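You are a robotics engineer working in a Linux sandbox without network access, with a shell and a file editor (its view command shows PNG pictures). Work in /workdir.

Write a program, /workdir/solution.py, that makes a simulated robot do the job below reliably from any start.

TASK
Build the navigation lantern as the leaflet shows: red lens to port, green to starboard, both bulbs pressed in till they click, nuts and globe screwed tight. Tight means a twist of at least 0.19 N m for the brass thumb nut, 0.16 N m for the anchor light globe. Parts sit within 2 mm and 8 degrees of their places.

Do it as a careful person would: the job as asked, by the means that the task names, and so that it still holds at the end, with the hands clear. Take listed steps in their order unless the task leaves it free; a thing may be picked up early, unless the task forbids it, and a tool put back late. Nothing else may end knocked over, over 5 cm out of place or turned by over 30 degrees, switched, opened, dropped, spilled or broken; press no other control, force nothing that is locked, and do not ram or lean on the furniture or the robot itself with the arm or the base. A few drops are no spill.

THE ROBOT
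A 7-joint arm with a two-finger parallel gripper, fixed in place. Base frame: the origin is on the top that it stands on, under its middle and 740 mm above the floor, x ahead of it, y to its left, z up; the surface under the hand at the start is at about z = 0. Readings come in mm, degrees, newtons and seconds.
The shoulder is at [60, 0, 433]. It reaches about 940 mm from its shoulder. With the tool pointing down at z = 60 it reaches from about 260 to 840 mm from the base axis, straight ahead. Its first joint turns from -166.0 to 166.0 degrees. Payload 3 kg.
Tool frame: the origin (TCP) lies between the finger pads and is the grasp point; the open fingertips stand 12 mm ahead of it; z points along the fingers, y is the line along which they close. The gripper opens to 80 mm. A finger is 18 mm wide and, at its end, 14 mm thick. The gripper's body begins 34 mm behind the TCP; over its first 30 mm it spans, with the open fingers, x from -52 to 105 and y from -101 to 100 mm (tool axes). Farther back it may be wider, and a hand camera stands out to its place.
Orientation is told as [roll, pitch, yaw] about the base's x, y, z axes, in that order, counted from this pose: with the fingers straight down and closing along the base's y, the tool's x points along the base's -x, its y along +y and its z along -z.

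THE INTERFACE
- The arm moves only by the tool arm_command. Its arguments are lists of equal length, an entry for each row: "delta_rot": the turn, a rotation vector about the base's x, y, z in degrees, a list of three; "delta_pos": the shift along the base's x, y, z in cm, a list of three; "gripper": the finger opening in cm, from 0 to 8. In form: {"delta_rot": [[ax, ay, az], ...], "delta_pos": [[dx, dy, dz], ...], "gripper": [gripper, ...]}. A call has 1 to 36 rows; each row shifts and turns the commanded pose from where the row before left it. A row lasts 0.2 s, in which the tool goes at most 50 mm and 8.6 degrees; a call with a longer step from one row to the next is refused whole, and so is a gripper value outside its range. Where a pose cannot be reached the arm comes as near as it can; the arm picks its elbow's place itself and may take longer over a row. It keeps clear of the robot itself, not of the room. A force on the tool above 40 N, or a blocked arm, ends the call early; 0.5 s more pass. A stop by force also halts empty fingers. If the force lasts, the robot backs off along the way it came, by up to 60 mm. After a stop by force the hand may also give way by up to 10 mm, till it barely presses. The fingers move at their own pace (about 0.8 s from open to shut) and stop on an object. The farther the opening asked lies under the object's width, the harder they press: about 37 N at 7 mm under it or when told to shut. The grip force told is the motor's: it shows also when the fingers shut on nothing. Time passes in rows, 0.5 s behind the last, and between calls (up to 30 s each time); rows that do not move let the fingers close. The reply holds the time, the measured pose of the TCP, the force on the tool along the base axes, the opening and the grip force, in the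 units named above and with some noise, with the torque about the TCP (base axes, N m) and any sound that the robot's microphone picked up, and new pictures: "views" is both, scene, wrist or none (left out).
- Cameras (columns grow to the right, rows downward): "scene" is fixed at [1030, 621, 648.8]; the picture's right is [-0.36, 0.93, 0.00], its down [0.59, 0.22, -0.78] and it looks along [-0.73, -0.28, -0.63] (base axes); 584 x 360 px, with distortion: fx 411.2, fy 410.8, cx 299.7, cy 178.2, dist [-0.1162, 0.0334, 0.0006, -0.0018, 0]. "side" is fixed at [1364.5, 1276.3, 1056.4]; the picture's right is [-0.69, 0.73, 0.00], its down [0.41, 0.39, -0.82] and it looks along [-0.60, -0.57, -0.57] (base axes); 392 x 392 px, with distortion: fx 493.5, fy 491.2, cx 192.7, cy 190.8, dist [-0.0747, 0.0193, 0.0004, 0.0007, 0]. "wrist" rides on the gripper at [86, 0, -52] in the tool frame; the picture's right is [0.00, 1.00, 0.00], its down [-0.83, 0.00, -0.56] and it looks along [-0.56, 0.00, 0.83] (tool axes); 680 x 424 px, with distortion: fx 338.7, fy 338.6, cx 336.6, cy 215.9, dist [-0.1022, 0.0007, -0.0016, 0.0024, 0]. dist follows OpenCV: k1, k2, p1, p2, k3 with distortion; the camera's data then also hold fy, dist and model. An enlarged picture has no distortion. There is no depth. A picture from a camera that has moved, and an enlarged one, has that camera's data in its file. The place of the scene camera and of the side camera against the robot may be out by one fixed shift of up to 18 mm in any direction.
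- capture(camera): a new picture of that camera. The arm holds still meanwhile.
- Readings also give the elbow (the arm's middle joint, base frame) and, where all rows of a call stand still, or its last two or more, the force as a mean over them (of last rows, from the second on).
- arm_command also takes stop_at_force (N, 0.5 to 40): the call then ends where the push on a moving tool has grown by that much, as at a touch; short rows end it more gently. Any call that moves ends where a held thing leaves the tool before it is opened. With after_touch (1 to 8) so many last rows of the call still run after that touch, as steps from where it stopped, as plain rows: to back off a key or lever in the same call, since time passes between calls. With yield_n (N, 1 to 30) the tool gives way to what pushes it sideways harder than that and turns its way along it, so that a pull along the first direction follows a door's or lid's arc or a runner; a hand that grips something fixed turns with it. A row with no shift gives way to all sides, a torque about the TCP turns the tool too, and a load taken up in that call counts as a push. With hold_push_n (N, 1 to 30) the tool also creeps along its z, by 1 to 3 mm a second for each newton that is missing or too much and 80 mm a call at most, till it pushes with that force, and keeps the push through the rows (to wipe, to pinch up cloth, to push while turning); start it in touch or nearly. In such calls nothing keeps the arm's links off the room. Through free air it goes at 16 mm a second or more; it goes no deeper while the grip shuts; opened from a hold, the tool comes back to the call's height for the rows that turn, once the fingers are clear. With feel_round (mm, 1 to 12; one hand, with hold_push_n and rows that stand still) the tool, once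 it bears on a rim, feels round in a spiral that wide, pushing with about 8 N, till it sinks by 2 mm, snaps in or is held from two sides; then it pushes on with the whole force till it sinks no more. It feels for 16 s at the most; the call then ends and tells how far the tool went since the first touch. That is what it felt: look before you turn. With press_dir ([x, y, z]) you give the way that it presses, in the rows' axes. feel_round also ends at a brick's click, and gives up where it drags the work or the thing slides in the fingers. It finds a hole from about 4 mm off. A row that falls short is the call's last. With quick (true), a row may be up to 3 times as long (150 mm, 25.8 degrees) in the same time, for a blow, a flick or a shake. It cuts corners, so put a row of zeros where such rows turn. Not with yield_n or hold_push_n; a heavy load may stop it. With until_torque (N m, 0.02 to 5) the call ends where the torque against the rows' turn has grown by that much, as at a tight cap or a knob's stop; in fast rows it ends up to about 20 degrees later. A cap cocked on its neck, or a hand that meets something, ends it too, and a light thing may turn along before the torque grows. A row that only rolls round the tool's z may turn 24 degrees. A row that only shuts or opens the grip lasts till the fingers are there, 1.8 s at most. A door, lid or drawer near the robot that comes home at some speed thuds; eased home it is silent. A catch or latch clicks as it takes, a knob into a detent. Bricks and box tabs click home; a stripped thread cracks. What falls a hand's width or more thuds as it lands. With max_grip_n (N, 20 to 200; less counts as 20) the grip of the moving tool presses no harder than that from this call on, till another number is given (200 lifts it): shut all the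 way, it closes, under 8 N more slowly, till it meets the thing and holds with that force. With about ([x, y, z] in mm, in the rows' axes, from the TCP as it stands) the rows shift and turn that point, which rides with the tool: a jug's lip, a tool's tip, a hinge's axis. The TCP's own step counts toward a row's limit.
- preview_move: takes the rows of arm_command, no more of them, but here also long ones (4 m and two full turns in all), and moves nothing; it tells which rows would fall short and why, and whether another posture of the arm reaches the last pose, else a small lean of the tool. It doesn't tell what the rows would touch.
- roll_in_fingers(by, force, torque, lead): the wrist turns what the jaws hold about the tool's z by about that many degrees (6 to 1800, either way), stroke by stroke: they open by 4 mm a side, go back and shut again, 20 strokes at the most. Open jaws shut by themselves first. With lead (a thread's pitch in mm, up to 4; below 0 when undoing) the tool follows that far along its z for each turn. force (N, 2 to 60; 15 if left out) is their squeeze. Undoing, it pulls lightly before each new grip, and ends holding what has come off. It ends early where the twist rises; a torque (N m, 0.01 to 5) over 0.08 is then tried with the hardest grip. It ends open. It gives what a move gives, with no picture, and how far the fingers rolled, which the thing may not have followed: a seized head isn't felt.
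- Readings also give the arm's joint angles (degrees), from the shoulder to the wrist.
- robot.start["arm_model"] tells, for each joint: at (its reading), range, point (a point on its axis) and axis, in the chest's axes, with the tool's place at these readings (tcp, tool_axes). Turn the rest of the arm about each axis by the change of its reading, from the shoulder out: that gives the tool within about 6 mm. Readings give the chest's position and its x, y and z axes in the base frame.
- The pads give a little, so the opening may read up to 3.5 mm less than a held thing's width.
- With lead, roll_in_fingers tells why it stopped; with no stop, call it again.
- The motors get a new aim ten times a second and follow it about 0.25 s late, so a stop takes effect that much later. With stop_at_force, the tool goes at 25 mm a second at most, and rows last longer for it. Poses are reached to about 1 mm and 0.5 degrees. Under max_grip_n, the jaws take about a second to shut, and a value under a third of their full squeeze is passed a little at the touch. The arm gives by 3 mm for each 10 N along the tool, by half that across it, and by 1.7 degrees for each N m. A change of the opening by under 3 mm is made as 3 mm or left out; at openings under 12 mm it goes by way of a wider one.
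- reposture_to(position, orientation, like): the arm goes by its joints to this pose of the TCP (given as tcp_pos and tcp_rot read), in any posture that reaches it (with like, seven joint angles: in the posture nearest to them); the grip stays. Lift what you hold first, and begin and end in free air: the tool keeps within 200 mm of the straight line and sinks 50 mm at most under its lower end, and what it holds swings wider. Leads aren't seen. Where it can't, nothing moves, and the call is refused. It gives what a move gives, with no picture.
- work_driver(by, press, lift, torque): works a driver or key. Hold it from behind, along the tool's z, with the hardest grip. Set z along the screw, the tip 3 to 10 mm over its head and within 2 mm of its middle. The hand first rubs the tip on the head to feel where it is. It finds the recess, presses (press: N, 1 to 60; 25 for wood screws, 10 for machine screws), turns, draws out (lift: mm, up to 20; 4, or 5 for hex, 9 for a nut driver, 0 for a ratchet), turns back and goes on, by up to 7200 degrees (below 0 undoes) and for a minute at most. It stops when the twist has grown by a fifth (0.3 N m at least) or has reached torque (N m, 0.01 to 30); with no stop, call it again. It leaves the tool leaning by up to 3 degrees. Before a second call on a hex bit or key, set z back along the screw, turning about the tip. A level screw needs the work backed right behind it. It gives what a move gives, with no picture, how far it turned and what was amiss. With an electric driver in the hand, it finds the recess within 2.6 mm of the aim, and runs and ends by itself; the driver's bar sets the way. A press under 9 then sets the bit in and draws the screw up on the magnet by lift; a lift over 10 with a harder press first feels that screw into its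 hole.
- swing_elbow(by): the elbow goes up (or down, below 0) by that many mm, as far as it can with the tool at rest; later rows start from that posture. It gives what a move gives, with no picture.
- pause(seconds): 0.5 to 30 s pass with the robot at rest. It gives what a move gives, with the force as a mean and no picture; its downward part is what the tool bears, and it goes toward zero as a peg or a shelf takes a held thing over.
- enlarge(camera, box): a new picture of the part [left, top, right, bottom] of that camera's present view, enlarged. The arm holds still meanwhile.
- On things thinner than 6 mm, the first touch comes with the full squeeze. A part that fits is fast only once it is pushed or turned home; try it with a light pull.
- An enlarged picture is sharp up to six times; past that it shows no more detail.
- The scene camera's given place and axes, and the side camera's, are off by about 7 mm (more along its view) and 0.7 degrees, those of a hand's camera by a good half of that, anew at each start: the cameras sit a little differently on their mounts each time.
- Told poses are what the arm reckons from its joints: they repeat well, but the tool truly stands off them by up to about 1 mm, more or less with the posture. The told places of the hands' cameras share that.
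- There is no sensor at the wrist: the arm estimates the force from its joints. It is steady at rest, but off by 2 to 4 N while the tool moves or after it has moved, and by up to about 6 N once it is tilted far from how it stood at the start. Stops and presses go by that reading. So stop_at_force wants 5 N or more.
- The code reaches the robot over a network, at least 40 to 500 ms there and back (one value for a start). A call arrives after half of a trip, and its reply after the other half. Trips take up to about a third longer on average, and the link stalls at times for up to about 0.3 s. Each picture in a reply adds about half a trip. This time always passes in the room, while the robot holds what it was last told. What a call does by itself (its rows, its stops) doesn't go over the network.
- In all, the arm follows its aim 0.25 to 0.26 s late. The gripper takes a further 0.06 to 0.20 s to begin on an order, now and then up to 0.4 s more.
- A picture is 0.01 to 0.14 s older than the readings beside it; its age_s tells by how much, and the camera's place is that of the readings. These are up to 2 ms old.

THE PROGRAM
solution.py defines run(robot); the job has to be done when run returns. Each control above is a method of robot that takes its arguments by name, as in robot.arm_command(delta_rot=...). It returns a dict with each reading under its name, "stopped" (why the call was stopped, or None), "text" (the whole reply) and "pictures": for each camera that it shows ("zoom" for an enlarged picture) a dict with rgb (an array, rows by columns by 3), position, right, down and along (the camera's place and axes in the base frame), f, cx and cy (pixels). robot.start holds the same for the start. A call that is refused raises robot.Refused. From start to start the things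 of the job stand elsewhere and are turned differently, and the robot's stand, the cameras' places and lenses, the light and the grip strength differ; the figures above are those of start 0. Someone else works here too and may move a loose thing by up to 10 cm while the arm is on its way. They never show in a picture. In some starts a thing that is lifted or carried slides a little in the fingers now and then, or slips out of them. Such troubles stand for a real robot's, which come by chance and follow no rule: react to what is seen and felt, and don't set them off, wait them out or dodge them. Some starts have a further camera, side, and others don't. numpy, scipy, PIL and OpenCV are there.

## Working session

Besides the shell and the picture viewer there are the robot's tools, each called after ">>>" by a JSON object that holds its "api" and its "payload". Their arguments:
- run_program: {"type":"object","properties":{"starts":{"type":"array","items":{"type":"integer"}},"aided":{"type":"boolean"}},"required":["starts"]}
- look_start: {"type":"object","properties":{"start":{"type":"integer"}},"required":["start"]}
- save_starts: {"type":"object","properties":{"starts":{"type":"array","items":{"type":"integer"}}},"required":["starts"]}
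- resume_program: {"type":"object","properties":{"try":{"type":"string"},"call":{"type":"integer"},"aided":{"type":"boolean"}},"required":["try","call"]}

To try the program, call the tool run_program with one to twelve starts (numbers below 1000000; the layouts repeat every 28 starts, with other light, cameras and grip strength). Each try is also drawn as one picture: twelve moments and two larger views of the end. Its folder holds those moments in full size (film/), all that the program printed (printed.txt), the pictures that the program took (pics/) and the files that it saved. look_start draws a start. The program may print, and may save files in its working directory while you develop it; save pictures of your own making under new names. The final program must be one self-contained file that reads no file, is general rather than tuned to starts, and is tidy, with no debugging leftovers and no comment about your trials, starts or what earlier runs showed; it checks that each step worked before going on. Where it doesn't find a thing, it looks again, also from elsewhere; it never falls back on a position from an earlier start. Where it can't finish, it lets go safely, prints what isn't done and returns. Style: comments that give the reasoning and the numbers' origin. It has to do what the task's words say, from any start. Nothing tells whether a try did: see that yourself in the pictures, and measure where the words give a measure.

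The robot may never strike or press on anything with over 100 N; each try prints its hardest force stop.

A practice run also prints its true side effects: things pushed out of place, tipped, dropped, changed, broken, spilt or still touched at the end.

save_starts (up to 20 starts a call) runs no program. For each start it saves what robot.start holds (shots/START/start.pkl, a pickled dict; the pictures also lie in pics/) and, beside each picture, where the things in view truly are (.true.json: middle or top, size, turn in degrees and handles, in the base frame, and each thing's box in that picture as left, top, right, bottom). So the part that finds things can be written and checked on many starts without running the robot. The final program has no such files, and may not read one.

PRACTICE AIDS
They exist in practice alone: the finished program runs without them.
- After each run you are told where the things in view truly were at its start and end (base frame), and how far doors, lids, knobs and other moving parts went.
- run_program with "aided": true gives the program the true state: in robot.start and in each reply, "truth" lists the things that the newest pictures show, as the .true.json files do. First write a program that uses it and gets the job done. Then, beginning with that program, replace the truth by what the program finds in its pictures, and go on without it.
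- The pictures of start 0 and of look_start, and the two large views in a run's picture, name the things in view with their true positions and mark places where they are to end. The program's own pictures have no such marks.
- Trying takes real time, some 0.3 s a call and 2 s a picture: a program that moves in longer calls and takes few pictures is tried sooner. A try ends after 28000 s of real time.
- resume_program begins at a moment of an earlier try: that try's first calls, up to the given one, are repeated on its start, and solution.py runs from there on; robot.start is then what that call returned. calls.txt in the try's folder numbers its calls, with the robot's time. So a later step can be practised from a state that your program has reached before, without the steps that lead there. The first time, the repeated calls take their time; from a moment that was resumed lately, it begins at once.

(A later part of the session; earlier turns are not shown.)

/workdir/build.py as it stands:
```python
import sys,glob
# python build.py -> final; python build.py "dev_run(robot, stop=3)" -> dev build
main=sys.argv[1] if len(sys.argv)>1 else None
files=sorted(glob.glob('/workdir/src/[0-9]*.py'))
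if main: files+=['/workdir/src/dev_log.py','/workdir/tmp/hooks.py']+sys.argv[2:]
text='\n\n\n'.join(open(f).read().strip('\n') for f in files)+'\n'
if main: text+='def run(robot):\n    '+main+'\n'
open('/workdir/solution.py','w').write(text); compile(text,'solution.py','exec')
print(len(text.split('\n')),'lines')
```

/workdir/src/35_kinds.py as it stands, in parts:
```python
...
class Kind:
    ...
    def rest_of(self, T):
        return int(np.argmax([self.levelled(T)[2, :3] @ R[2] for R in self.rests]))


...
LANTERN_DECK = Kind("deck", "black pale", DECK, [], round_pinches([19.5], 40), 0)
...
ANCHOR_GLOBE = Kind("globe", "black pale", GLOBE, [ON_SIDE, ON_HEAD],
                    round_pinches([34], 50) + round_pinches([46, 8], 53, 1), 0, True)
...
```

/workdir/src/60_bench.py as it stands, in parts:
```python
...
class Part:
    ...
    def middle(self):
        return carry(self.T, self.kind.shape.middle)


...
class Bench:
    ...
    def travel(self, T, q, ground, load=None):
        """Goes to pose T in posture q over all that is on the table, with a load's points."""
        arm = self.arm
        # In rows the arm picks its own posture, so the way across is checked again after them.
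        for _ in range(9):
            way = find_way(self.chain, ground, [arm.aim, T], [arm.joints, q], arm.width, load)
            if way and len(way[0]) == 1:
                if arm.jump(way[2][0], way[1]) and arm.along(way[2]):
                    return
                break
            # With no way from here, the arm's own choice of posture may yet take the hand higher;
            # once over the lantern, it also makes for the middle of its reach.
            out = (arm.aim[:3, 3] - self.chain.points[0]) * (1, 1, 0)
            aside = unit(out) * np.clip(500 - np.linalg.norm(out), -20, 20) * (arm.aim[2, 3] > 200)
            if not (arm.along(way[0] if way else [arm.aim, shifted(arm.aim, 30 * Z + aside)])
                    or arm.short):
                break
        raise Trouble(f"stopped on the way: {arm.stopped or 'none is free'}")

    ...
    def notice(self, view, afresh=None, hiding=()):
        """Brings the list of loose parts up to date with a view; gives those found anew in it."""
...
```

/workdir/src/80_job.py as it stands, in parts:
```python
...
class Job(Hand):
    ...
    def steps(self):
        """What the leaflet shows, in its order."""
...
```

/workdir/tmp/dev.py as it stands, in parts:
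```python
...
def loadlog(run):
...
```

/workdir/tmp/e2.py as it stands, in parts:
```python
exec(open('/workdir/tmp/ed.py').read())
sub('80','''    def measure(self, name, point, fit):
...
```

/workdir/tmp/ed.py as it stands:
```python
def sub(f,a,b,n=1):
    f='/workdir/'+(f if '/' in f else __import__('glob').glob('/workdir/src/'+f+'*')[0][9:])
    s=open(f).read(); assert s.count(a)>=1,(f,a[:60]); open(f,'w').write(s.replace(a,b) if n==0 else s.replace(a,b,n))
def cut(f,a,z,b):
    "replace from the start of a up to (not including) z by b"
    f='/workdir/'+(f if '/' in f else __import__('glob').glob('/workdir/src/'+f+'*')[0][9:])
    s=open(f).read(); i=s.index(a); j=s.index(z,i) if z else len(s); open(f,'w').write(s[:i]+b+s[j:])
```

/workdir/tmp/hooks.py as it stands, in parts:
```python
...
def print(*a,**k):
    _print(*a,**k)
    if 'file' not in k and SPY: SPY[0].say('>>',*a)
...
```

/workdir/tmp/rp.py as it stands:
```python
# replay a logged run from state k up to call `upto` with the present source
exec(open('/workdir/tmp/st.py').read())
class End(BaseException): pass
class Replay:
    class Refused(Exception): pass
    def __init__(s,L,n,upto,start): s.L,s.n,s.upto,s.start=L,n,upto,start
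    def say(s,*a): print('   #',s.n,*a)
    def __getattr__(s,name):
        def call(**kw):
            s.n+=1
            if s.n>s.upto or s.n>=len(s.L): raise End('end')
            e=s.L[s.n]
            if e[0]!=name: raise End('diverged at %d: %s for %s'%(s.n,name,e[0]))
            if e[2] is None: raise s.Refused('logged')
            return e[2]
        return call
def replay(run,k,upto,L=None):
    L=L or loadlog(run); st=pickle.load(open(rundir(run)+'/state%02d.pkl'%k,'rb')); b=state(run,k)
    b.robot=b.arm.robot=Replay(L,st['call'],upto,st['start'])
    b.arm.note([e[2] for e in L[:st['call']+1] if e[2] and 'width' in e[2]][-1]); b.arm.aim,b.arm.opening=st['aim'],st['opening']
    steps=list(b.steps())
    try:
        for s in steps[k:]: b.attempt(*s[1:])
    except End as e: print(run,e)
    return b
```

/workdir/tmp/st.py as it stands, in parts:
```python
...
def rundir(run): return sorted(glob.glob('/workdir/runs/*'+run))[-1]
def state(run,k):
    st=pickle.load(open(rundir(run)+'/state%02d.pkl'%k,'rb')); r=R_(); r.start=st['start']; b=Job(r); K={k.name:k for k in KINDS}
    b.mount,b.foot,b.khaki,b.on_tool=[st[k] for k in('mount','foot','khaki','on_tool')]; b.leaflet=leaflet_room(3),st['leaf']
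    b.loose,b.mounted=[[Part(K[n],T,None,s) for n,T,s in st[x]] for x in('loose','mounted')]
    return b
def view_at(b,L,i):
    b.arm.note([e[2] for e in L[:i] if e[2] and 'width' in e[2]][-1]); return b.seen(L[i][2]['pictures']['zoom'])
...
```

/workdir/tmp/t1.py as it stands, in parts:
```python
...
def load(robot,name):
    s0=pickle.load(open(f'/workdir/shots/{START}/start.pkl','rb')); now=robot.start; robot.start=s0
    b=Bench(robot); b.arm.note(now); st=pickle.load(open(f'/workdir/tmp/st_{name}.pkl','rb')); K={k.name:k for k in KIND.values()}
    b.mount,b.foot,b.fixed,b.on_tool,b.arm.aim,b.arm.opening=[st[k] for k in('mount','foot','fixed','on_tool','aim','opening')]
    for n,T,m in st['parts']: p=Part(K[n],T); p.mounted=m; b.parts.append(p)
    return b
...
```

```bash
cd /workdir; cat src/50_plan.py; cat src/40_arm.py
```

```text
# ---------------------------------------------------------------------------------------------
# Room for the hand
# ---------------------------------------------------------------------------------------------

def shell(x0, x1, y0, y1, z0, z1, step):
    """Points on a box's faces, at most step apart."""
    ticks = [np.linspace(a, b, int(np.ceil((b - a) / step)) + 1)
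             for a, b in ((x0, x1), (y0, y1), (z0, z1))]
    grid = np.stack(np.meshgrid(*ticks), -1).reshape(-1, 3)
    return grid[(np.isclose(grid, [x0, y0, z0]) | np.isclose(grid, [x1, y1, z1])).any(1)]


# The hand in the tool's frame, from its data sheet and from pictures of it. A finger is given
# from its pad outward.
FINGER = np.vstack([shell(-9, 9, 0, 14, -6, 12, 4.7), shell(-9, 9, 0, 20, -16, -11, 5),
                    shell(-10, 10, 0, 26, -33, -21, 5.3)])
BODY = np.vstack([shell(-19, 19, -101, 101, -58, -34, 12), shell(-26, 26, -101, 101, -106, -70, 13),
                  shell(-52, -29, -16, 16, -81, -45, 12), shell(74, 98, -13, 13, -66, -50, 12),
                  shell(85, 109, -13, 13, -82, -64, 12), shell(30, 82, -6, 6, -90, -78, 12),
                  Shape(lathe([(45, -155), (45, -107), (44, -107), (44, -155)], n=20)).surface(16)])
LINK_RADIUS = 60.0  # the wrist's and the forearm's
# The robot's own mounting plate and base. With the margins below, the hand stays as far from
# them as the arm keeps by itself.
STAND = Shape(block(-194, 148, -131, 217, 0, 106) + block(-100, 60, -85, 85, 0, 240)
              + moved(lathe([(0, 0), (100, 0), (100, 300), (0, 300)], n=16), pose([60, 0, 0])))


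class Ground:
    """The height of what stands on the table, on a millimetre grid round the foot.

    All is taken as solid down to the table, so the way straight up is always free.
    """

    CORNER, SIZE = np.array([-520, -720]), (1440, 1000)

    def __init__(self, foot, solids):
        self.to_grid = shifted(inv(foot), -np.r_[self.CORNER, 0])
        self.bare = np.zeros(self.SIZE, np.float32)
        for triangles in solids:
            self.draw(triangles)
        self.layers = {}

    def draw(self, triangles):
        q = carry(self.to_grid, triangles)
        low = np.clip(q[..., :2].min((0, 1)) - 1, 0, self.SIZE[::-1]).astype(int)
        high = np.clip(q[..., :2].max((0, 1)) + 2, 0, self.SIZE[::-1]).astype(int)
        patch = self.bare[low[1]:high[1], low[0]:high[0]]
        if patch.size:
            new, tops = np.zeros_like(patch), triangles[..., 2].max(1)
            corners = np.round((q[..., :2] - low) * 8).astype(np.int32)
            for k in np.argsort(tops):
                cv2.fillConvexPoly(new, corners[k], float(tops[k]), shift=3)
            np.maximum(patch, new, out=patch)

    def with_more(self, triangles):
        other = copy.copy(self)
        other.bare, other.layers = self.bare.copy(), {}
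        other.draw(triangles)
        return other

    def height(self, points, margin):
        """The highest thing within margin mm of each point, measured level."""
        cell = max(1, margin // 6)
        if margin not in self.layers:
            coarse = cv2.dilate(self.bare, np.ones((cell, cell)), anchor=(0, 0))[::cell, ::cell]
            self.layers[margin] = cv2.dilate(coarse, disc(margin // cell))
        layer, A = self.layers[margin], self.to_grid.astype(points.dtype)
        u, v = (((points @ A[i, :3] + A[i, 3] + 0.5) / cell).astype(np.int32) for i in (0, 1))
        return layer[v.clip(0, layer.shape[0] - 1), u.clip(0, layer.shape[1] - 1)]

    def gap(self, T, points, margin):
        """For tool poses T, the least height of these points of the tool over the ground."""
        T = T.astype(np.float32)
        p = points.astype(np.float32) @ T[:, :3, :3].transpose(0, 2, 1) + T[:, None, :3, 3]
        return (p[..., 2] - self.height(p, margin)).min(1)

    def finger_gap(self, T, opening, margin):
        half = np.broadcast_to(opening, len(T))[:, None] / 2 * T[:, :3, 1]
        gaps = []
        for side in (1, -1):
            U = T.copy()
            U[:, :3, 3] += side * half
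            gaps.append(self.gap(U, FINGER * (1, side, 1), margin))
        return np.minimum(*gaps)

    def link_gap(self, chain, q):
        """The same for the links, as balls from behind the hand to half way up the forearm."""
        points, _, T = chain.forward(q)
        balls = [T[:, :3, 3] - 195 * T[:, :3, 2]]
        balls += [points[:, 4] + s * (points[:, 3] - points[:, 4]) for s in (0, 0.2, 0.4, 0.6)]
        p = np.stack(balls, 1)
        return np.min([p[..., 2] - self.height(p, int(r * LINK_RADIUS)) - h * LINK_RADIUS
                       for r, h in ((0.5, 1.0), (0.8, 0.87), (1.0, 0.6))], 0).min(1)


TALLEST = BOARD_TOP + 57  # the globe's top, as it stands on the board
HOVER = 60.0  # the hand comes straight down from this high, and looks first
NEAR_BASE = 185.0  # nearer to the first axis than this, the open fingers may meet the base
TIP_GAP = 1.2  # between the fingertips and the board: what the arm and the camera err in height


def raised(T, by):
    T = np.array(T)
    T[..., 2, 3] += by
    return T


def tilt_cost(T):
    tilt = np.degrees(np.arccos(np.clip(-T[..., 2, 2], -1, 1)))
    return np.where(tilt < 72, tilt / 30 + (tilt / 40) ** 2, np.inf)


def rate(chain, ground, T, opening, wanted=True):
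    """A cost for each tool pose, infinite where it is out of reach or touches; and its posture."""
    cost, q = np.full(len(T), np.inf), np.zeros((len(T), 7))
    opening = np.broadcast_to(opening, len(T))
    k = np.flatnonzero((tilt_cost(T) < np.inf) & wanted)
    k = k[ground.gap(T[k], BODY[::9], 7) > 3]
    k = k[ground.finger_gap(T[k], opening[k], 2) > 0.9]
    k = k[ground.gap(T[k], BODY, 7) > 3]
    if len(k):
        q[k], room = chain.solve(T[k])
        room = np.minimum(room, chain.solve(raised(T[k], 15), q[k])[1] + 1)
        good = (room > 2) & (ground.link_gap(chain, q[k]) > 3)
        k, room = k[good], room[good]
        cost[k] = (np.maximum(0, 12 - room) / 4 + (ground.finger_gap(T[k], opening[k], 4) < 0.9)
                   + (ground.gap(T[k], BODY, 14) < 8) + tilt_cost(T[k]))
    return cost, q


def way_is_free(chain, ground, q0, q1, opening, load, narrow):
    """Whether the hand, and the points of a load in it, pass clear from posture q0 to q1."""
    q = np.linspace(q0, q1, int(np.abs(q1 - q0).max() / 1.5) + 3)
    T, margin = chain.forward(q)[2], 6 if narrow else 14
    gaps = [ground.finger_gap(T, opening, margin), ground.gap(T, BODY, margin),
            ground.link_gap(chain, q)]
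    # A loose part may have been put anywhere since it was seen: keep over the tallest.
    lowest = FINGER
    if load is not None:
        gaps.append(ground.gap(T, load, margin))
        lowest = np.vstack([FINGER, load])
    high = (T[:, 2, :3] @ lowest.T + T[:, 2, 3:]).min() > TALLEST
    return np.min(gaps) > 4 if narrow else np.min(gaps) > 10 and high


def column(chain, T, q):
    """The poses above T, 15 mm apart, as high as the arm reaches; and their postures.

    Near the robot the hand draws away from its base once it is over the loose parts. Where the
    elbow can't fold or stretch enough, the hand leans by as little as will do.
    """
    out = (T[:3, 3] - chain.points[0]) * (1, 1, 0)
    rise = np.arange(15, 460, 15)
    needed = max(0, NEAR_BASE - np.linalg.norm(out))
    away = np.minimum(rise, T[2, 3] + rise - TALLEST - 15).clip(0, needed)
    places = T[:3, 3] + rise[:, None] * Z + away[:, None] * unit(out)
    turns = [turn(unit(np.cross(Z, out)), lean) @ T[:3, :3]
             for lean in (0, 5, -5, 10, -10, 15, -15, 20, -20)]
    poses = np.array([[pose(p, R) for R in turns] for p in places])
    # In rows the arm swings its elbow as it needs, so either its posture or the plain one will do.
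    (kept, room), (plain, plain_room) = chain.solve(poses, q), chain.solve(poses)
    postures = np.where(room[:, None] > 1, kept, plain).reshape(len(poses), -1, 7)
    good = np.maximum(room, plain_room).reshape(len(poses), -1) > 1
    level = np.arange(np.argmin(np.r_[good.any(1), False]))
    lean = good.argmax(1)[level]
    return [T, *poses[level, lean]], [q, *postures[level, lean]]


def above(chain, T, q, rise):
    """The pose of that column which is at least so high above T, and its posture."""
    poses, postures = column(chain, T, q)
    k = min(int(np.ceil(rise / 15)), len(poses) - 1)
    return poses[k], postures[k]


def find_way(chain, ground, ends, postures, opening, load):
    """The lowest free way between two poses: straight up, across by the joints, straight down.

    Gives the poses on the way up, the posture in which to arrive, and the poses on the way down.
    """
    (up, leave), (down, arrive) = (column(chain, T, q) for T, q in zip(ends, postures))
    levels = sorted(itertools.product(range(len(up)), range(len(down))), key=sum)
    # Where the arm can't rise well clear of all, a narrow way has to do, and then the highest.
    for narrow in (False, True):
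        for i, j in levels[::-1] if narrow else levels:
            step = up[i][2, 3] - down[j][2, 3]
            if abs(step) < 8 or (i == 0 or j == len(down) - 1) and step > 0 or (
                    j == 0 or i == len(up) - 1) and step < 0:
                if way_is_free(chain, ground, leave[i], arrive[j], opening, load, narrow):
                    return up[:i + 1], arrive[j], down[j::-1]
    return None


# ---------------------------------------------------------------------------------------------
# Choosing a grasp
# ---------------------------------------------------------------------------------------------

# reach is the tool's pose in the part's frame as the fingers come down, and grasp the same once
# they have shut and squared the part. target is the part's pose at the end. A carry that is not
# final only sets the part down where, or how, it can be taken better.
Carry = namedtuple("Carry", "cost reach grasp opening width touch pick_q final target put put_q",
                   defaults=(None, None, None))


def release_for(width):
    return np.clip(width + 8, 12, 80)


def variants(square, awkward):
    """Ways to depart from square grasps: for each its grasp's index, a turn and a shift.

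    Awkward ones stand off square, so that the part turns as the fingers shut, or hold back, so
    that only the pads' ends take it.
    """
    k, closing, none = np.arange(len(square)), square[:, :3, 1], np.zeros((len(square), 3))
    # Where a part lies at a slant, only level fingers get down to its lower edge.
    slant = (abs(closing[:, 2]) > 0.07) & (abs(closing[:, 2]) < 0.35)
    level = np.degrees(np.cross(closing, unit(closing * (1, 1, 0))))
    ways = [(k, none, none), (k[slant], level[slant], none[slant])]
    if awkward:
        ways += [(k, none + side * a * Z, none) for a in (7, 15, 30, 45) for side in (-1, 1)]
        ways += [(k, none, by * np.cross(closing, Z)) for by in (-7, -4, 4, 7)]
    return map(np.concatenate, zip(*ways))


def list_picks(chain, ground, kind, T, awkward=False):
    """The grasps that are possible on a part at T, as carries without a target, best first."""
    # A picture leaves the part's height open by a millimetre or so, but it rests on the ground.
    corners = carry(T, kind.shape.corners)
    T = raised(T, np.clip((ground.height(corners, 0) - corners[:, 2]).max(), -1.5, 1.5))
    k = np.flatnonzero(tilt_cost(T @ kind.grasps) < np.inf)
    i, swing, shift = variants(T @ kind.grasps[k], awkward)
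    k, off, back = k[i], np.linalg.norm(swing, axis=1), np.linalg.norm(shift, axis=1)
    square = T @ kind.grasps[k]
    square[:, :3, 3] += shift
    tools = square.copy()
    tools[:, :3, :3] = turn(swing) @ square[:, :3, :3]
    # 6 mm a side allow for what the camera and the arm err; 3 mm where that doesn't fit.
    crowded = ground.with_more(carry(T, kind.shape.triangles))
    span = kind.widths[k] + np.sin(np.radians(off)) * np.where(kind.widths[k] < 10, 18, 12)
    wide, narrow = (np.clip(span + 2 * gap, 12, 80) for gap in (6, 3))
    wide_gap, narrow_gap = (crowded.finger_gap(tools, w, 2) for w in (wide, narrow))
    tight = wide_gap < np.minimum(narrow_gap - 2, 0)
    opening = np.where(tight, narrow, wide)
    # On a low part the hand stays up by as much as its fingertips need.
    lift = np.maximum(0, TIP_GAP - np.where(tight, narrow_gap, wide_gap))
    cost, q = rate(chain, crowded, raised(tools, lift), opening, lift < 15)
    cost += kind.costs[k] + lift / 4 + off / 8 + back / 3 + 2 * tight
    final = kind.final[k] & (lift < 3) & (off + back == 0)
    good = cost < np.inf
    width, square, tools, opening, lift, cost, q, final = (
        v[good] for v in (kind.widths[k], square, tools, opening, lift, cost, q, final))
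    # On a very low one the fingertips go down till they touch.
    touch = (lift > 0) & (kind.bite(inv(T) @ raised(tools, lift))[1] < 4)
    reach, grasp = (inv(T) @ raised(t, lift - TIP_GAP * touch) for t in (tools, square))
    sides, bite = kind.bite(reach)
    good = bite > (3.5 if kind.turned and not awkward else 1.2)
    good &= (sides.max(0) < opening / 2 - 1.5) & (abs(kind.bite(grasp)[0].sum(0) - width) < 2)
    good &= ground.finger_gap(raised(tools, lift), width, 1) > 0.5
    cost += np.maximum(0, 6 - bite) / 2 + touch
    return [Carry(cost[i], reach[i], grasp[i], opening[i], width[i], touch[i], q[i], final[i])
            for i in np.argsort(cost) if good[i]]


def list_puts(chain, ground, picks, targets_for):
    """The carries that take one of these picks to one of its targets, best first."""
    found, best = [], np.inf
    for pick in picks:
        if pick.cost > best:
            continue
        targets, extra = targets_for(pick)
        # What is laid on its side needs no squaring: it can be let go just as it was taken.
        upright = targets[0, 2, 2] > 0.9
        tools = targets @ (pick.grasp if upright else pick.reach)
        # The part is lowered till it touches, so the fingertips may stay a little higher.
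        tools = raised(tools, 0 if pick.final else 2 * TIP_GAP)
        cost, q = rate(chain, ground, tools, release_for(pick.width))
        cost += pick.cost + extra + np.abs(q - pick.pick_q).max(1) / 200
        found += [pick._replace(cost=cost[i], target=targets[i], put=tools[i], put_q=q[i])
                  for i in np.flatnonzero(cost < np.inf)]
        best = min(best, cost.min())
    return sorted(found, key=lambda c: c.cost)


def varied(carries, count):
    """The first few carries whose targets differ clearly from each other."""
    kept = []
    for c in carries:
        gaps = (untwist(inv(c.target) @ k.target) for k in kept)
        if all(np.linalg.norm(g[:3]) > 90 or np.linalg.norm(g[3:]) > 50 for g in gaps):
            kept.append(c)
            yield c
        if len(kept) == count:
            return


def free_spots(chain, ground, foot, near):
    """Clear places on the board within easy reach, near a point but not at it; and their costs."""
    x, y = np.meshgrid(np.arange(BOARD[0] + 40, BOARD[1] - 39, 10),
                       np.arange(BOARD[2] + 40, BOARD[3] - 39, 10))
    p = carry(foot, np.c_[x.ravel(), y.ravel(), np.full(x.size, BOARD_TOP)])
    level = foot[2, 3] + BOARD_TOP + 1
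    reach = np.linalg.norm((p - chain.points[0])[:, :2], axis=1)
    p = p[(ground.height(p, 42) < level) & (reach > 320) & (reach < 730)]
    way = np.linalg.norm((p - near)[:, :2], axis=1)
    cost = way / 300 + (way < 45) + (ground.height(p, 60) > level) + (ground.height(p, 130) > 90)
    keep = []
    for i in np.argsort(cost):
        if not keep or np.linalg.norm(p[keep] - p[i], axis=1).min() > 35:
            keep.append(i)
    return p[keep], cost[keep]


def set_downs(chain, ground, kind, picks, rest, spots, spot_cost):
    """The carries that leave the part on a free spot, resting in the given way."""
    yaws = range(0, 360, 20)
    targets = np.array([kind.resting(rest, *p, yaw) for p in spots for yaw in yaws])

    def targets_for(pick):
        # A round part lies on any side: take the one that faces away from the hand.
        roll = -heading(pick.grasp[:3, 2]) if kind.turned and rest else 0
        return targets @ pose(R=turn(Z, roll)), np.repeat(spot_cost, len(yaws))

    def clear(pick):
        tools = raised(targets_for(pick)[0][:len(yaws)] @ pick.grasp, 2 * TIP_GAP)
        return ((ground.finger_gap(tools, release_for(pick.width), 2) > 0.9)
                & (ground.gap(tools, BODY[::9], 7) > 3)).any()

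    least = [p.cost + tilt_cost(targets_for(p)[0][0] @ p.grasp) for p in picks]
    usable = (picks[i]._replace(final=False) for i in np.argsort(least) if least[i] < np.inf)
    return list_puts(chain, ground, itertools.islice(filter(clear, usable), 12), targets_for)


def tumbles(chain, ground, kind, pick, spots, spot_cost):
    """For a part so held that it can't be set down squarely: the carries that lower it till it
    touches, and leave it to settle. Nearly upright is best; else it should lie as low as it can.
    """
    turns = [turn(Z, yaw) @ turn([roll, lean, 0]) @ FINGERS_DOWN @ pick.grasp[:3, :3].T
             for yaw in range(0, 360, 45) for lean in range(-60, 61, 20) for roll in (-30, 0, 30)]
    targets = np.array([kind.standing(R, *p) for p in spots[:4] for R in turns])
    cost = (targets[:, 2, :3] @ kind.shape.middle + targets[:, 2, 3]) / 4 - 8 * targets[:, 2, 2]
    cost += np.repeat(spot_cost[:4], len(turns))
    return list_puts(chain, ground, [pick._replace(final=False)], lambda _: (targets, cost))


def choose_carry(chain, ground, foot, kind, T, seats, picks=None, stops=3):
    """The next carry on the way from pose T to one of the seats, with that many stops at most."""
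    picks = list_picks(chain, ground, kind, T) if picks is None else picks
    if kind.rest_of(T) == 0:
        direct = list_puts(chain, ground, [p for p in picks if p.final], lambda pick: (seats, 0))
        if direct:
            return direct[0]
    if not stops or not picks:
        return None
    spots, spot_cost = free_spots(chain, ground, foot, carry(T, kind.shape.middle))
    # Upright at once if it can be done; else onto a side first, where it can be stood up.
    sides = [r for r, R in enumerate(kind.rests) if abs(R[2, 2]) < 0.5]
    for left in range(stops if len(spots) else 0):
        for rest in sides if left else [0]:
            for option in varied(set_downs(chain, ground, kind, picks, rest, spots, spot_cost), 6):
                if choose_carry(chain, ground, foot, kind, option.target, seats, stops=left):
                    return option
    return None
# ---------------------------------------------------------------------------------------------
# The arm
# ---------------------------------------------------------------------------------------------

class Trouble(Exception):
    """A step did not work; the message says what was seen or felt."""


def told_pose(reading):
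    R = Rotation.from_euler("xyz", reading["tcp_rot"], degrees=True).as_matrix()
    return pose(reading["tcp_pos"], R @ FINGERS_DOWN)


class Chain:
    """The arm's joints, for many postures at once."""

    def __init__(self, start):
        model = start["arm_model"]
        chest = pose(start["chest position"], np.transpose(start["chest axes"]))
        self.at = np.array(model["at"])
        self.low, self.high = np.transpose(model["range"])
        self.points = carry(chest, model["point"])
        self.axes = unit(np.array(model["axis"]) @ chest[:3, :3].T)
        self.tool = chest @ pose(model["tcp"], Rotation.from_matrix(
            np.transpose(model["tool_axes"])).as_matrix())
        self.cross = np.array([np.cross(np.eye(3), a) for a in self.axes])

    def forward(self, q):
        """For postures q: a point on each joint's axis, the axes, and the tool's pose."""
        a = np.radians(q - self.at)[..., None, None]
        turns = np.eye(3) + np.sin(a) * self.cross + (1 - np.cos(a)) * (self.cross @ self.cross)
        R, t = np.tile(np.eye(3), (len(q), 1, 1)), np.zeros((len(q), 3))
        points, axes = [], []
        for j in range(7):
            points.append(R @ self.points[j] + t)
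            axes.append(R @ self.axes[j])
            R = R @ turns[:, j]
            t = points[-1] - R @ self.points[j]
        T = np.tile(np.eye(4), (len(q), 1, 1))
        T[:, :3, :3], T[:, :3, 3] = R, t
        return np.stack(points, 1), np.stack(axes, 1), T @ self.tool

    def solve(self, T, seed=None):
        """Elbow-up postures for tool poses T, and the degrees left to the nearest joint limit.

        The third joint stays as in the seed, or at zero, so a pose has one posture and its path
        can be foreseen.
        """
        T = np.reshape(T, (-1, 4, 4))
        if seed is None:
            wrist = T[:, :3, 3] - 200 * T[:, :3, 2] - self.points[0]
            q = np.tile([0.0, 15, 0, 125, 0, 45, 0], (len(T), 1))
            q[:, 0] = heading(wrist.T)
            down = Rotation.from_matrix(T[:, :3, :3] @ FINGERS_DOWN).as_quat()
            q[:, 6] = q[:, 0] - 2 * np.degrees(np.arctan2(down[:, 2], down[:, 3]))
        else:
            q = np.array(np.broadcast_to(seed, (len(T), 7)))
        free, busy = [0, 1, 3, 4, 5, 6], np.arange(len(T))
        for _ in range(25):
            points, axes, now = self.forward(q[busy])
            off = Rotation.from_matrix(T[busy, :3, :3] @ now[:, :3, :3].transpose(0, 2, 1))
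            # A radian counts as 300 mm, about the distance from the wrist to the fingers.
            miss = np.c_[T[busy, :3, 3] - now[:, :3, 3], 300 * off.as_rotvec()]
            far = np.linalg.norm(miss, axis=1) > 0.3
            J = np.concatenate([np.cross(axes, now[:, None, :3, 3] - points), 300 * axes], 2)
            busy, J, miss = busy[far], J[far][:, free], miss[far]
            if not len(busy):
                break
            step = np.linalg.solve(J @ J.transpose(0, 2, 1) + 60 * np.eye(6), J @ miss[..., None])
            step = np.degrees(step[..., 0])
            q[np.ix_(busy, free)] += step / np.maximum(1, np.abs(step).max(1) / 25)[:, None]
        middle = (self.low + self.high) / 2
        q = middle + wrap(q - middle)
        # The elbow loses its leverage when nearly straight, and a forearm rolled far over would
        # flip the wrist on the way there.
        low = np.maximum(self.low, [-180, -90, -180, 35, -115, -30, -360])
        high = np.minimum(self.high, [180, 90, 180, 180, 115, 180, 360])
        room = np.minimum(q - low, high - q).min(1)
        room[busy] = -99
        return q, room


class Arm:
    """The robot's controls, in poses. Rows add to the commanded pose, so that is kept as aim."""

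    def __init__(self, robot):
        self.robot = robot
        self.chain = Chain(robot.start)
        self.sounds = []
        self.note(robot.start)
        self.aim, self.opening = self.tool, self.width

    def note(self, reply):
        if reply.get("heard"):
            self.sounds.append(reply["heard"])
        self.short = reply.get("out of reach, approached as far as the arm can")
        self.stopped = reply["stopped"] or self.short
        self.tool, self.joints = told_pose(reply), np.array(reply["joint angles"])
        self.width, self.force = reply["width"], np.array(reply["wrist_force"])

    def jump(self, T, q, splits=3):
        """Goes by the joints to pose T in posture q; a way that is refused is taken in halves."""
        angles = Rotation.from_matrix(T[:3, :3] @ FINGERS_DOWN).as_euler("xyz", degrees=True)
        try:
            self.note(self.robot.reposture_to(position=T[:3, 3].tolist(),
                                              orientation=angles.tolist(), like=q.tolist()))
        except self.robot.Refused as refusal:
            if not splits:
                raise Trouble(f"the arm can't go there: {refusal}")
            half = (self.joints + q) / 2
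            return (self.jump(self.chain.forward(half[None])[2][0], half, splits - 1)
                    and self.jump(T, q, splits - 1))
        self.aim = self.tool if self.stopped else T
        return not self.stopped

    def follow(self, poses, openings=None, **options):
        """Takes the aim through these poses, a row for each; False if the robot stopped early."""
        openings = openings or [self.opening] * len(poses)
        for k in range(0, len(poses), 36):
            steps = list(zip([self.aim] + poses[k:k + 35], poses[k:k + 36]))
            self.note(self.robot.arm_command(
                delta_pos=[((b - a)[:3, 3] / 10).tolist() for a, b in steps],
                delta_rot=[rotvec(b[:3, :3] @ a[:3, :3].T).tolist() for a, b in steps],
                gripper=(np.clip(openings[k:k + 36], 0, 80) / 10).tolist(), **options))
            self.opening = openings[k:k + 36][-1]
            self.aim = self.tool if self.stopped or "hold_push_n" in options else steps[-1][1]
            if self.stopped:
                return False
        return True

    def between(self, A, B, step):
        shift, swing = (B - A)[:3, 3], rotvec(B[:3, :3] @ A[:3, :3].T)
        n = int(max(np.linalg.norm(shift) / step, np.linalg.norm(swing) / 8)) + 1
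        return [pose(A[:3, 3] + shift * k / n, turn(swing, k / n) @ A[:3, :3])
                for k in range(1, n + 1)]

    def line(self, T, step=25.0, **options):
        """Goes straight to T, by step mm a row at most."""
        return self.follow(self.between(self.aim, T, step), **options)

    def legs(self, poses, step):
        return [T for leg in zip(poses, poses[1:]) for T in self.between(*leg, step)]

    def along(self, poses, step=35.0):
        """Goes from the first of these close poses to the last, by every second one."""
        return self.follow(self.legs(poses[:-1:2] + poses[-1:], step))

    def grip(self, opening, **options):
        return self.follow([self.aim], [opening], **options)

    def tighten(self, by, pitch, torque):
        """Screws what is between the fingers in; True if the twist rose. The fingers end open."""
        self.note(self.robot.roll_in_fingers(by=float(min(by, 1800)), lead=pitch, force=30,
                                             torque=torque))
        self.aim, self.opening = self.tool, self.width
        return any(words in (self.stopped or "") for words in ("torque asked", "too hard"))
```

```bash
cd /workdir; sed -i 's/        for _ in range(9):\n            way = find_way/X/' src/60_bench.py; python - <<'E'
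exec(open('/workdir/tmp/ed.py').read())
sub('60','''        for _ in range(9):
            way = find_way''','''        for _ in range(12):
            way = find_way''')
E
cat > tmp/q13.py <<'E'
# replay whole logged runs with the present source; reports where they diverge
exec(open('/workdir/tmp/rp.py').read())
for run in sys.argv[1:]:
    L=loadlog(run)
    for k,upto in ((7,12),(12,12),(18,12),(19,12)):
        try: st=pickle.load(open(rundir(run)+'/state%02d.pkl'%k,'rb'))
        except Exception: continue
        b=state(run,k); n=[i for i,e in enumerate(L) if e[0]=='enlarge' and i>st['call']][0]
        kind={7:LANTERN_DECK,19:ANCHOR_GLOBE,18:ANCHOR_GLOBE}.get(k)
        ps=[p for p in b.loose if p.kind is kind]
        if not ps or list(b.steps())[k][0] not in('put the deck on','screw the globe on'): continue
        r=b.notice(view_at(b,L,n),ps[0])
        print(run,k,ps[0].middle().round(),[(p.kind.name,p.kind.rest_of(p.T),p.middle().round(1),round(p.sharp,1)) for p in r if p.kind is kind],flush=True)
E
(python tmp/q13.py 033_start56 033_start57 033_start59 033_start62 033_start63 033_start64 > tmp/a.txt &  python tmp/q13.py 033_start65 033_start66 033_start67 033_start68 033_start70 033_start71 > tmp/b.txt; wait); cat tmp/a.txt tmp/b.txt
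```

```text
033_start56 7 [194. 232.  18.] [('deck', 0, array([194.5, 231.7,  18.2]), np.float64(1.8))]
033_start56 18 [ 13. 364.  37.] [('globe', 0, array([ 13. , 364.3,  36.3]), np.float64(2.3))]
033_start65 7 [196. 232.  18.] [('deck', 0, array([194.6, 231.8,  18. ]), np.float64(1.8))]
033_start65 18 [ 54. 344.  36.] [('globe', 0, array([ 54.1, 343.5,  36.3]), np.float64(1.7))]Traceback (most recent call last):
  File "/workdir/tmp/q13.py", line 8, in <module>
    b=state(run,k); n=[i for i,e in enumerate(L) if e[0]=='enlarge' and i>st['call']][0]
                      ~~~~~~~~~~~~~~~~~~~~~~~~~~~~~~~~~~~~~~~~~~~~~~~~~~~~~~~~~~~~~~~^^^
IndexError: list index out of range
Traceback (most recent call last):
  File "/workdir/tmp/q13.py", line 8, in <module>
    b=state(run,k); n=[i for i,e in enumerate(L) if e[0]=='enlarge' and i>st['call']][0]
                      ~~~~~~~~~~~~~~~~~~~~~~~~~~~~~~~~~~~~~~~~~~~~~~~~~~~~~~~~~~~~~~~^^^
IndexError: list index out of range
```

```bash
cd /workdir; sed -i 's/((7,12),(12,12),(18,12),(19,12))/((7,12),(18,12))/' tmp/q13.py; (python tmp/q13.py 033_start57 033_start59 033_start62 033_start63 033_start64 > tmp/a.txt &  python tmp/q13.py 033_start66 033_start67 033_start68 033_start70 033_start71 > tmp/b.txt; wait); cat tmp/a.txt tmp/b.txt; python build.py "dev_run(robot, stop=99)"
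```

```text
033_start57 7 [-123. -399.   18.] [('deck', 0, array([-122.8, -398.6,   18. ]), np.float64(1.7))]
033_start57 18 [-133. -171.   36.] [('globe', 0, array([-133.2, -170.1,   36.1]), np.float64(1.2))]
033_start59 7 [ 369. -405.   18.] [('deck', 0, array([ 368.8, -406.1,   18.4]), np.float64(1.7))]
033_start59 18 [ 277. -522.   36.] [('globe', 0, array([ 277.5, -521.8,   36.4]), np.float64(1.7))]
033_start62 7 [195. 231.  18.] [('deck', 0, array([195.3, 231.6,  17.8]), np.float64(1.8))]
033_start62 18 [ 74. 351.  36.] [('globe', 0, array([ 73.3, 350.7,  36. ]), np.float64(1.8))]
033_start63 7 [ 399. -122.   18.] [('deck', 0, array([ 398.6, -122.3,   17.9]), np.float64(1.7))]
033_start63 18 [ 208. -152.   36.] [('globe', 0, array([ 207.8, -152.7,   36.1]), np.float64(2.1))]
033_start64 7 [194. 231.  18.] [('deck', 0, array([195.4, 231.7,  18. ]), np.float64(2.0))]
033_start64 18 [ -1. 354.  36.] [('globe', 0, array([ -0.2, 354. ,  35.9]), np.float64(1.9))]
033_start66 7 [-122. -399.   18.] [('deck', 0, array([-122.9, -399.2,   18.4]), np.float64(1.7))]
033_start66 18 [-118. -181.   37.] [('globe', 0, array([-117.8, -180.5,   36.3]), np.float64(1.5))]
033_start67 7 [195. 231.  18.] [('deck', 0, array([195.1, 231.4,  18. ]), np.float64(1.8))]
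033_start67 18 [ 19. 307.  36.] [('globe', 0, array([ 18.6, 306.4,  36.1]), np.float64(2.3))]
033_start68 7 [195. 232.  18.] [('deck', 0, array([195.1, 231.2,  18.1]), np.float64(1.9))]
033_start68 18 [ 26. 290.  36.] [('globe', 0, array([ 25.8, 289.8,  36.1]), np.float64(1.7))]
033_start70 7 [195. 233.  18.] [('deck', 0, array([195.1, 231.9,  18.3]), np.float64(1.8))]
033_start70 18 [ 10. 403.  37.] [('globe', 0, array([  9.6, 403.9,  36.4]), np.float64(1.7))]
033_start71 7 [195. 231.  18.] [('deck', 0, array([195. , 231.2,  17.7]), np.float64(2.2))]
033_start71 18 [ 70. 357.  36.] [('globe', 0, array([ 69.6, 356.6,  35.8]), np.float64(1.7))]
2398 lines
```

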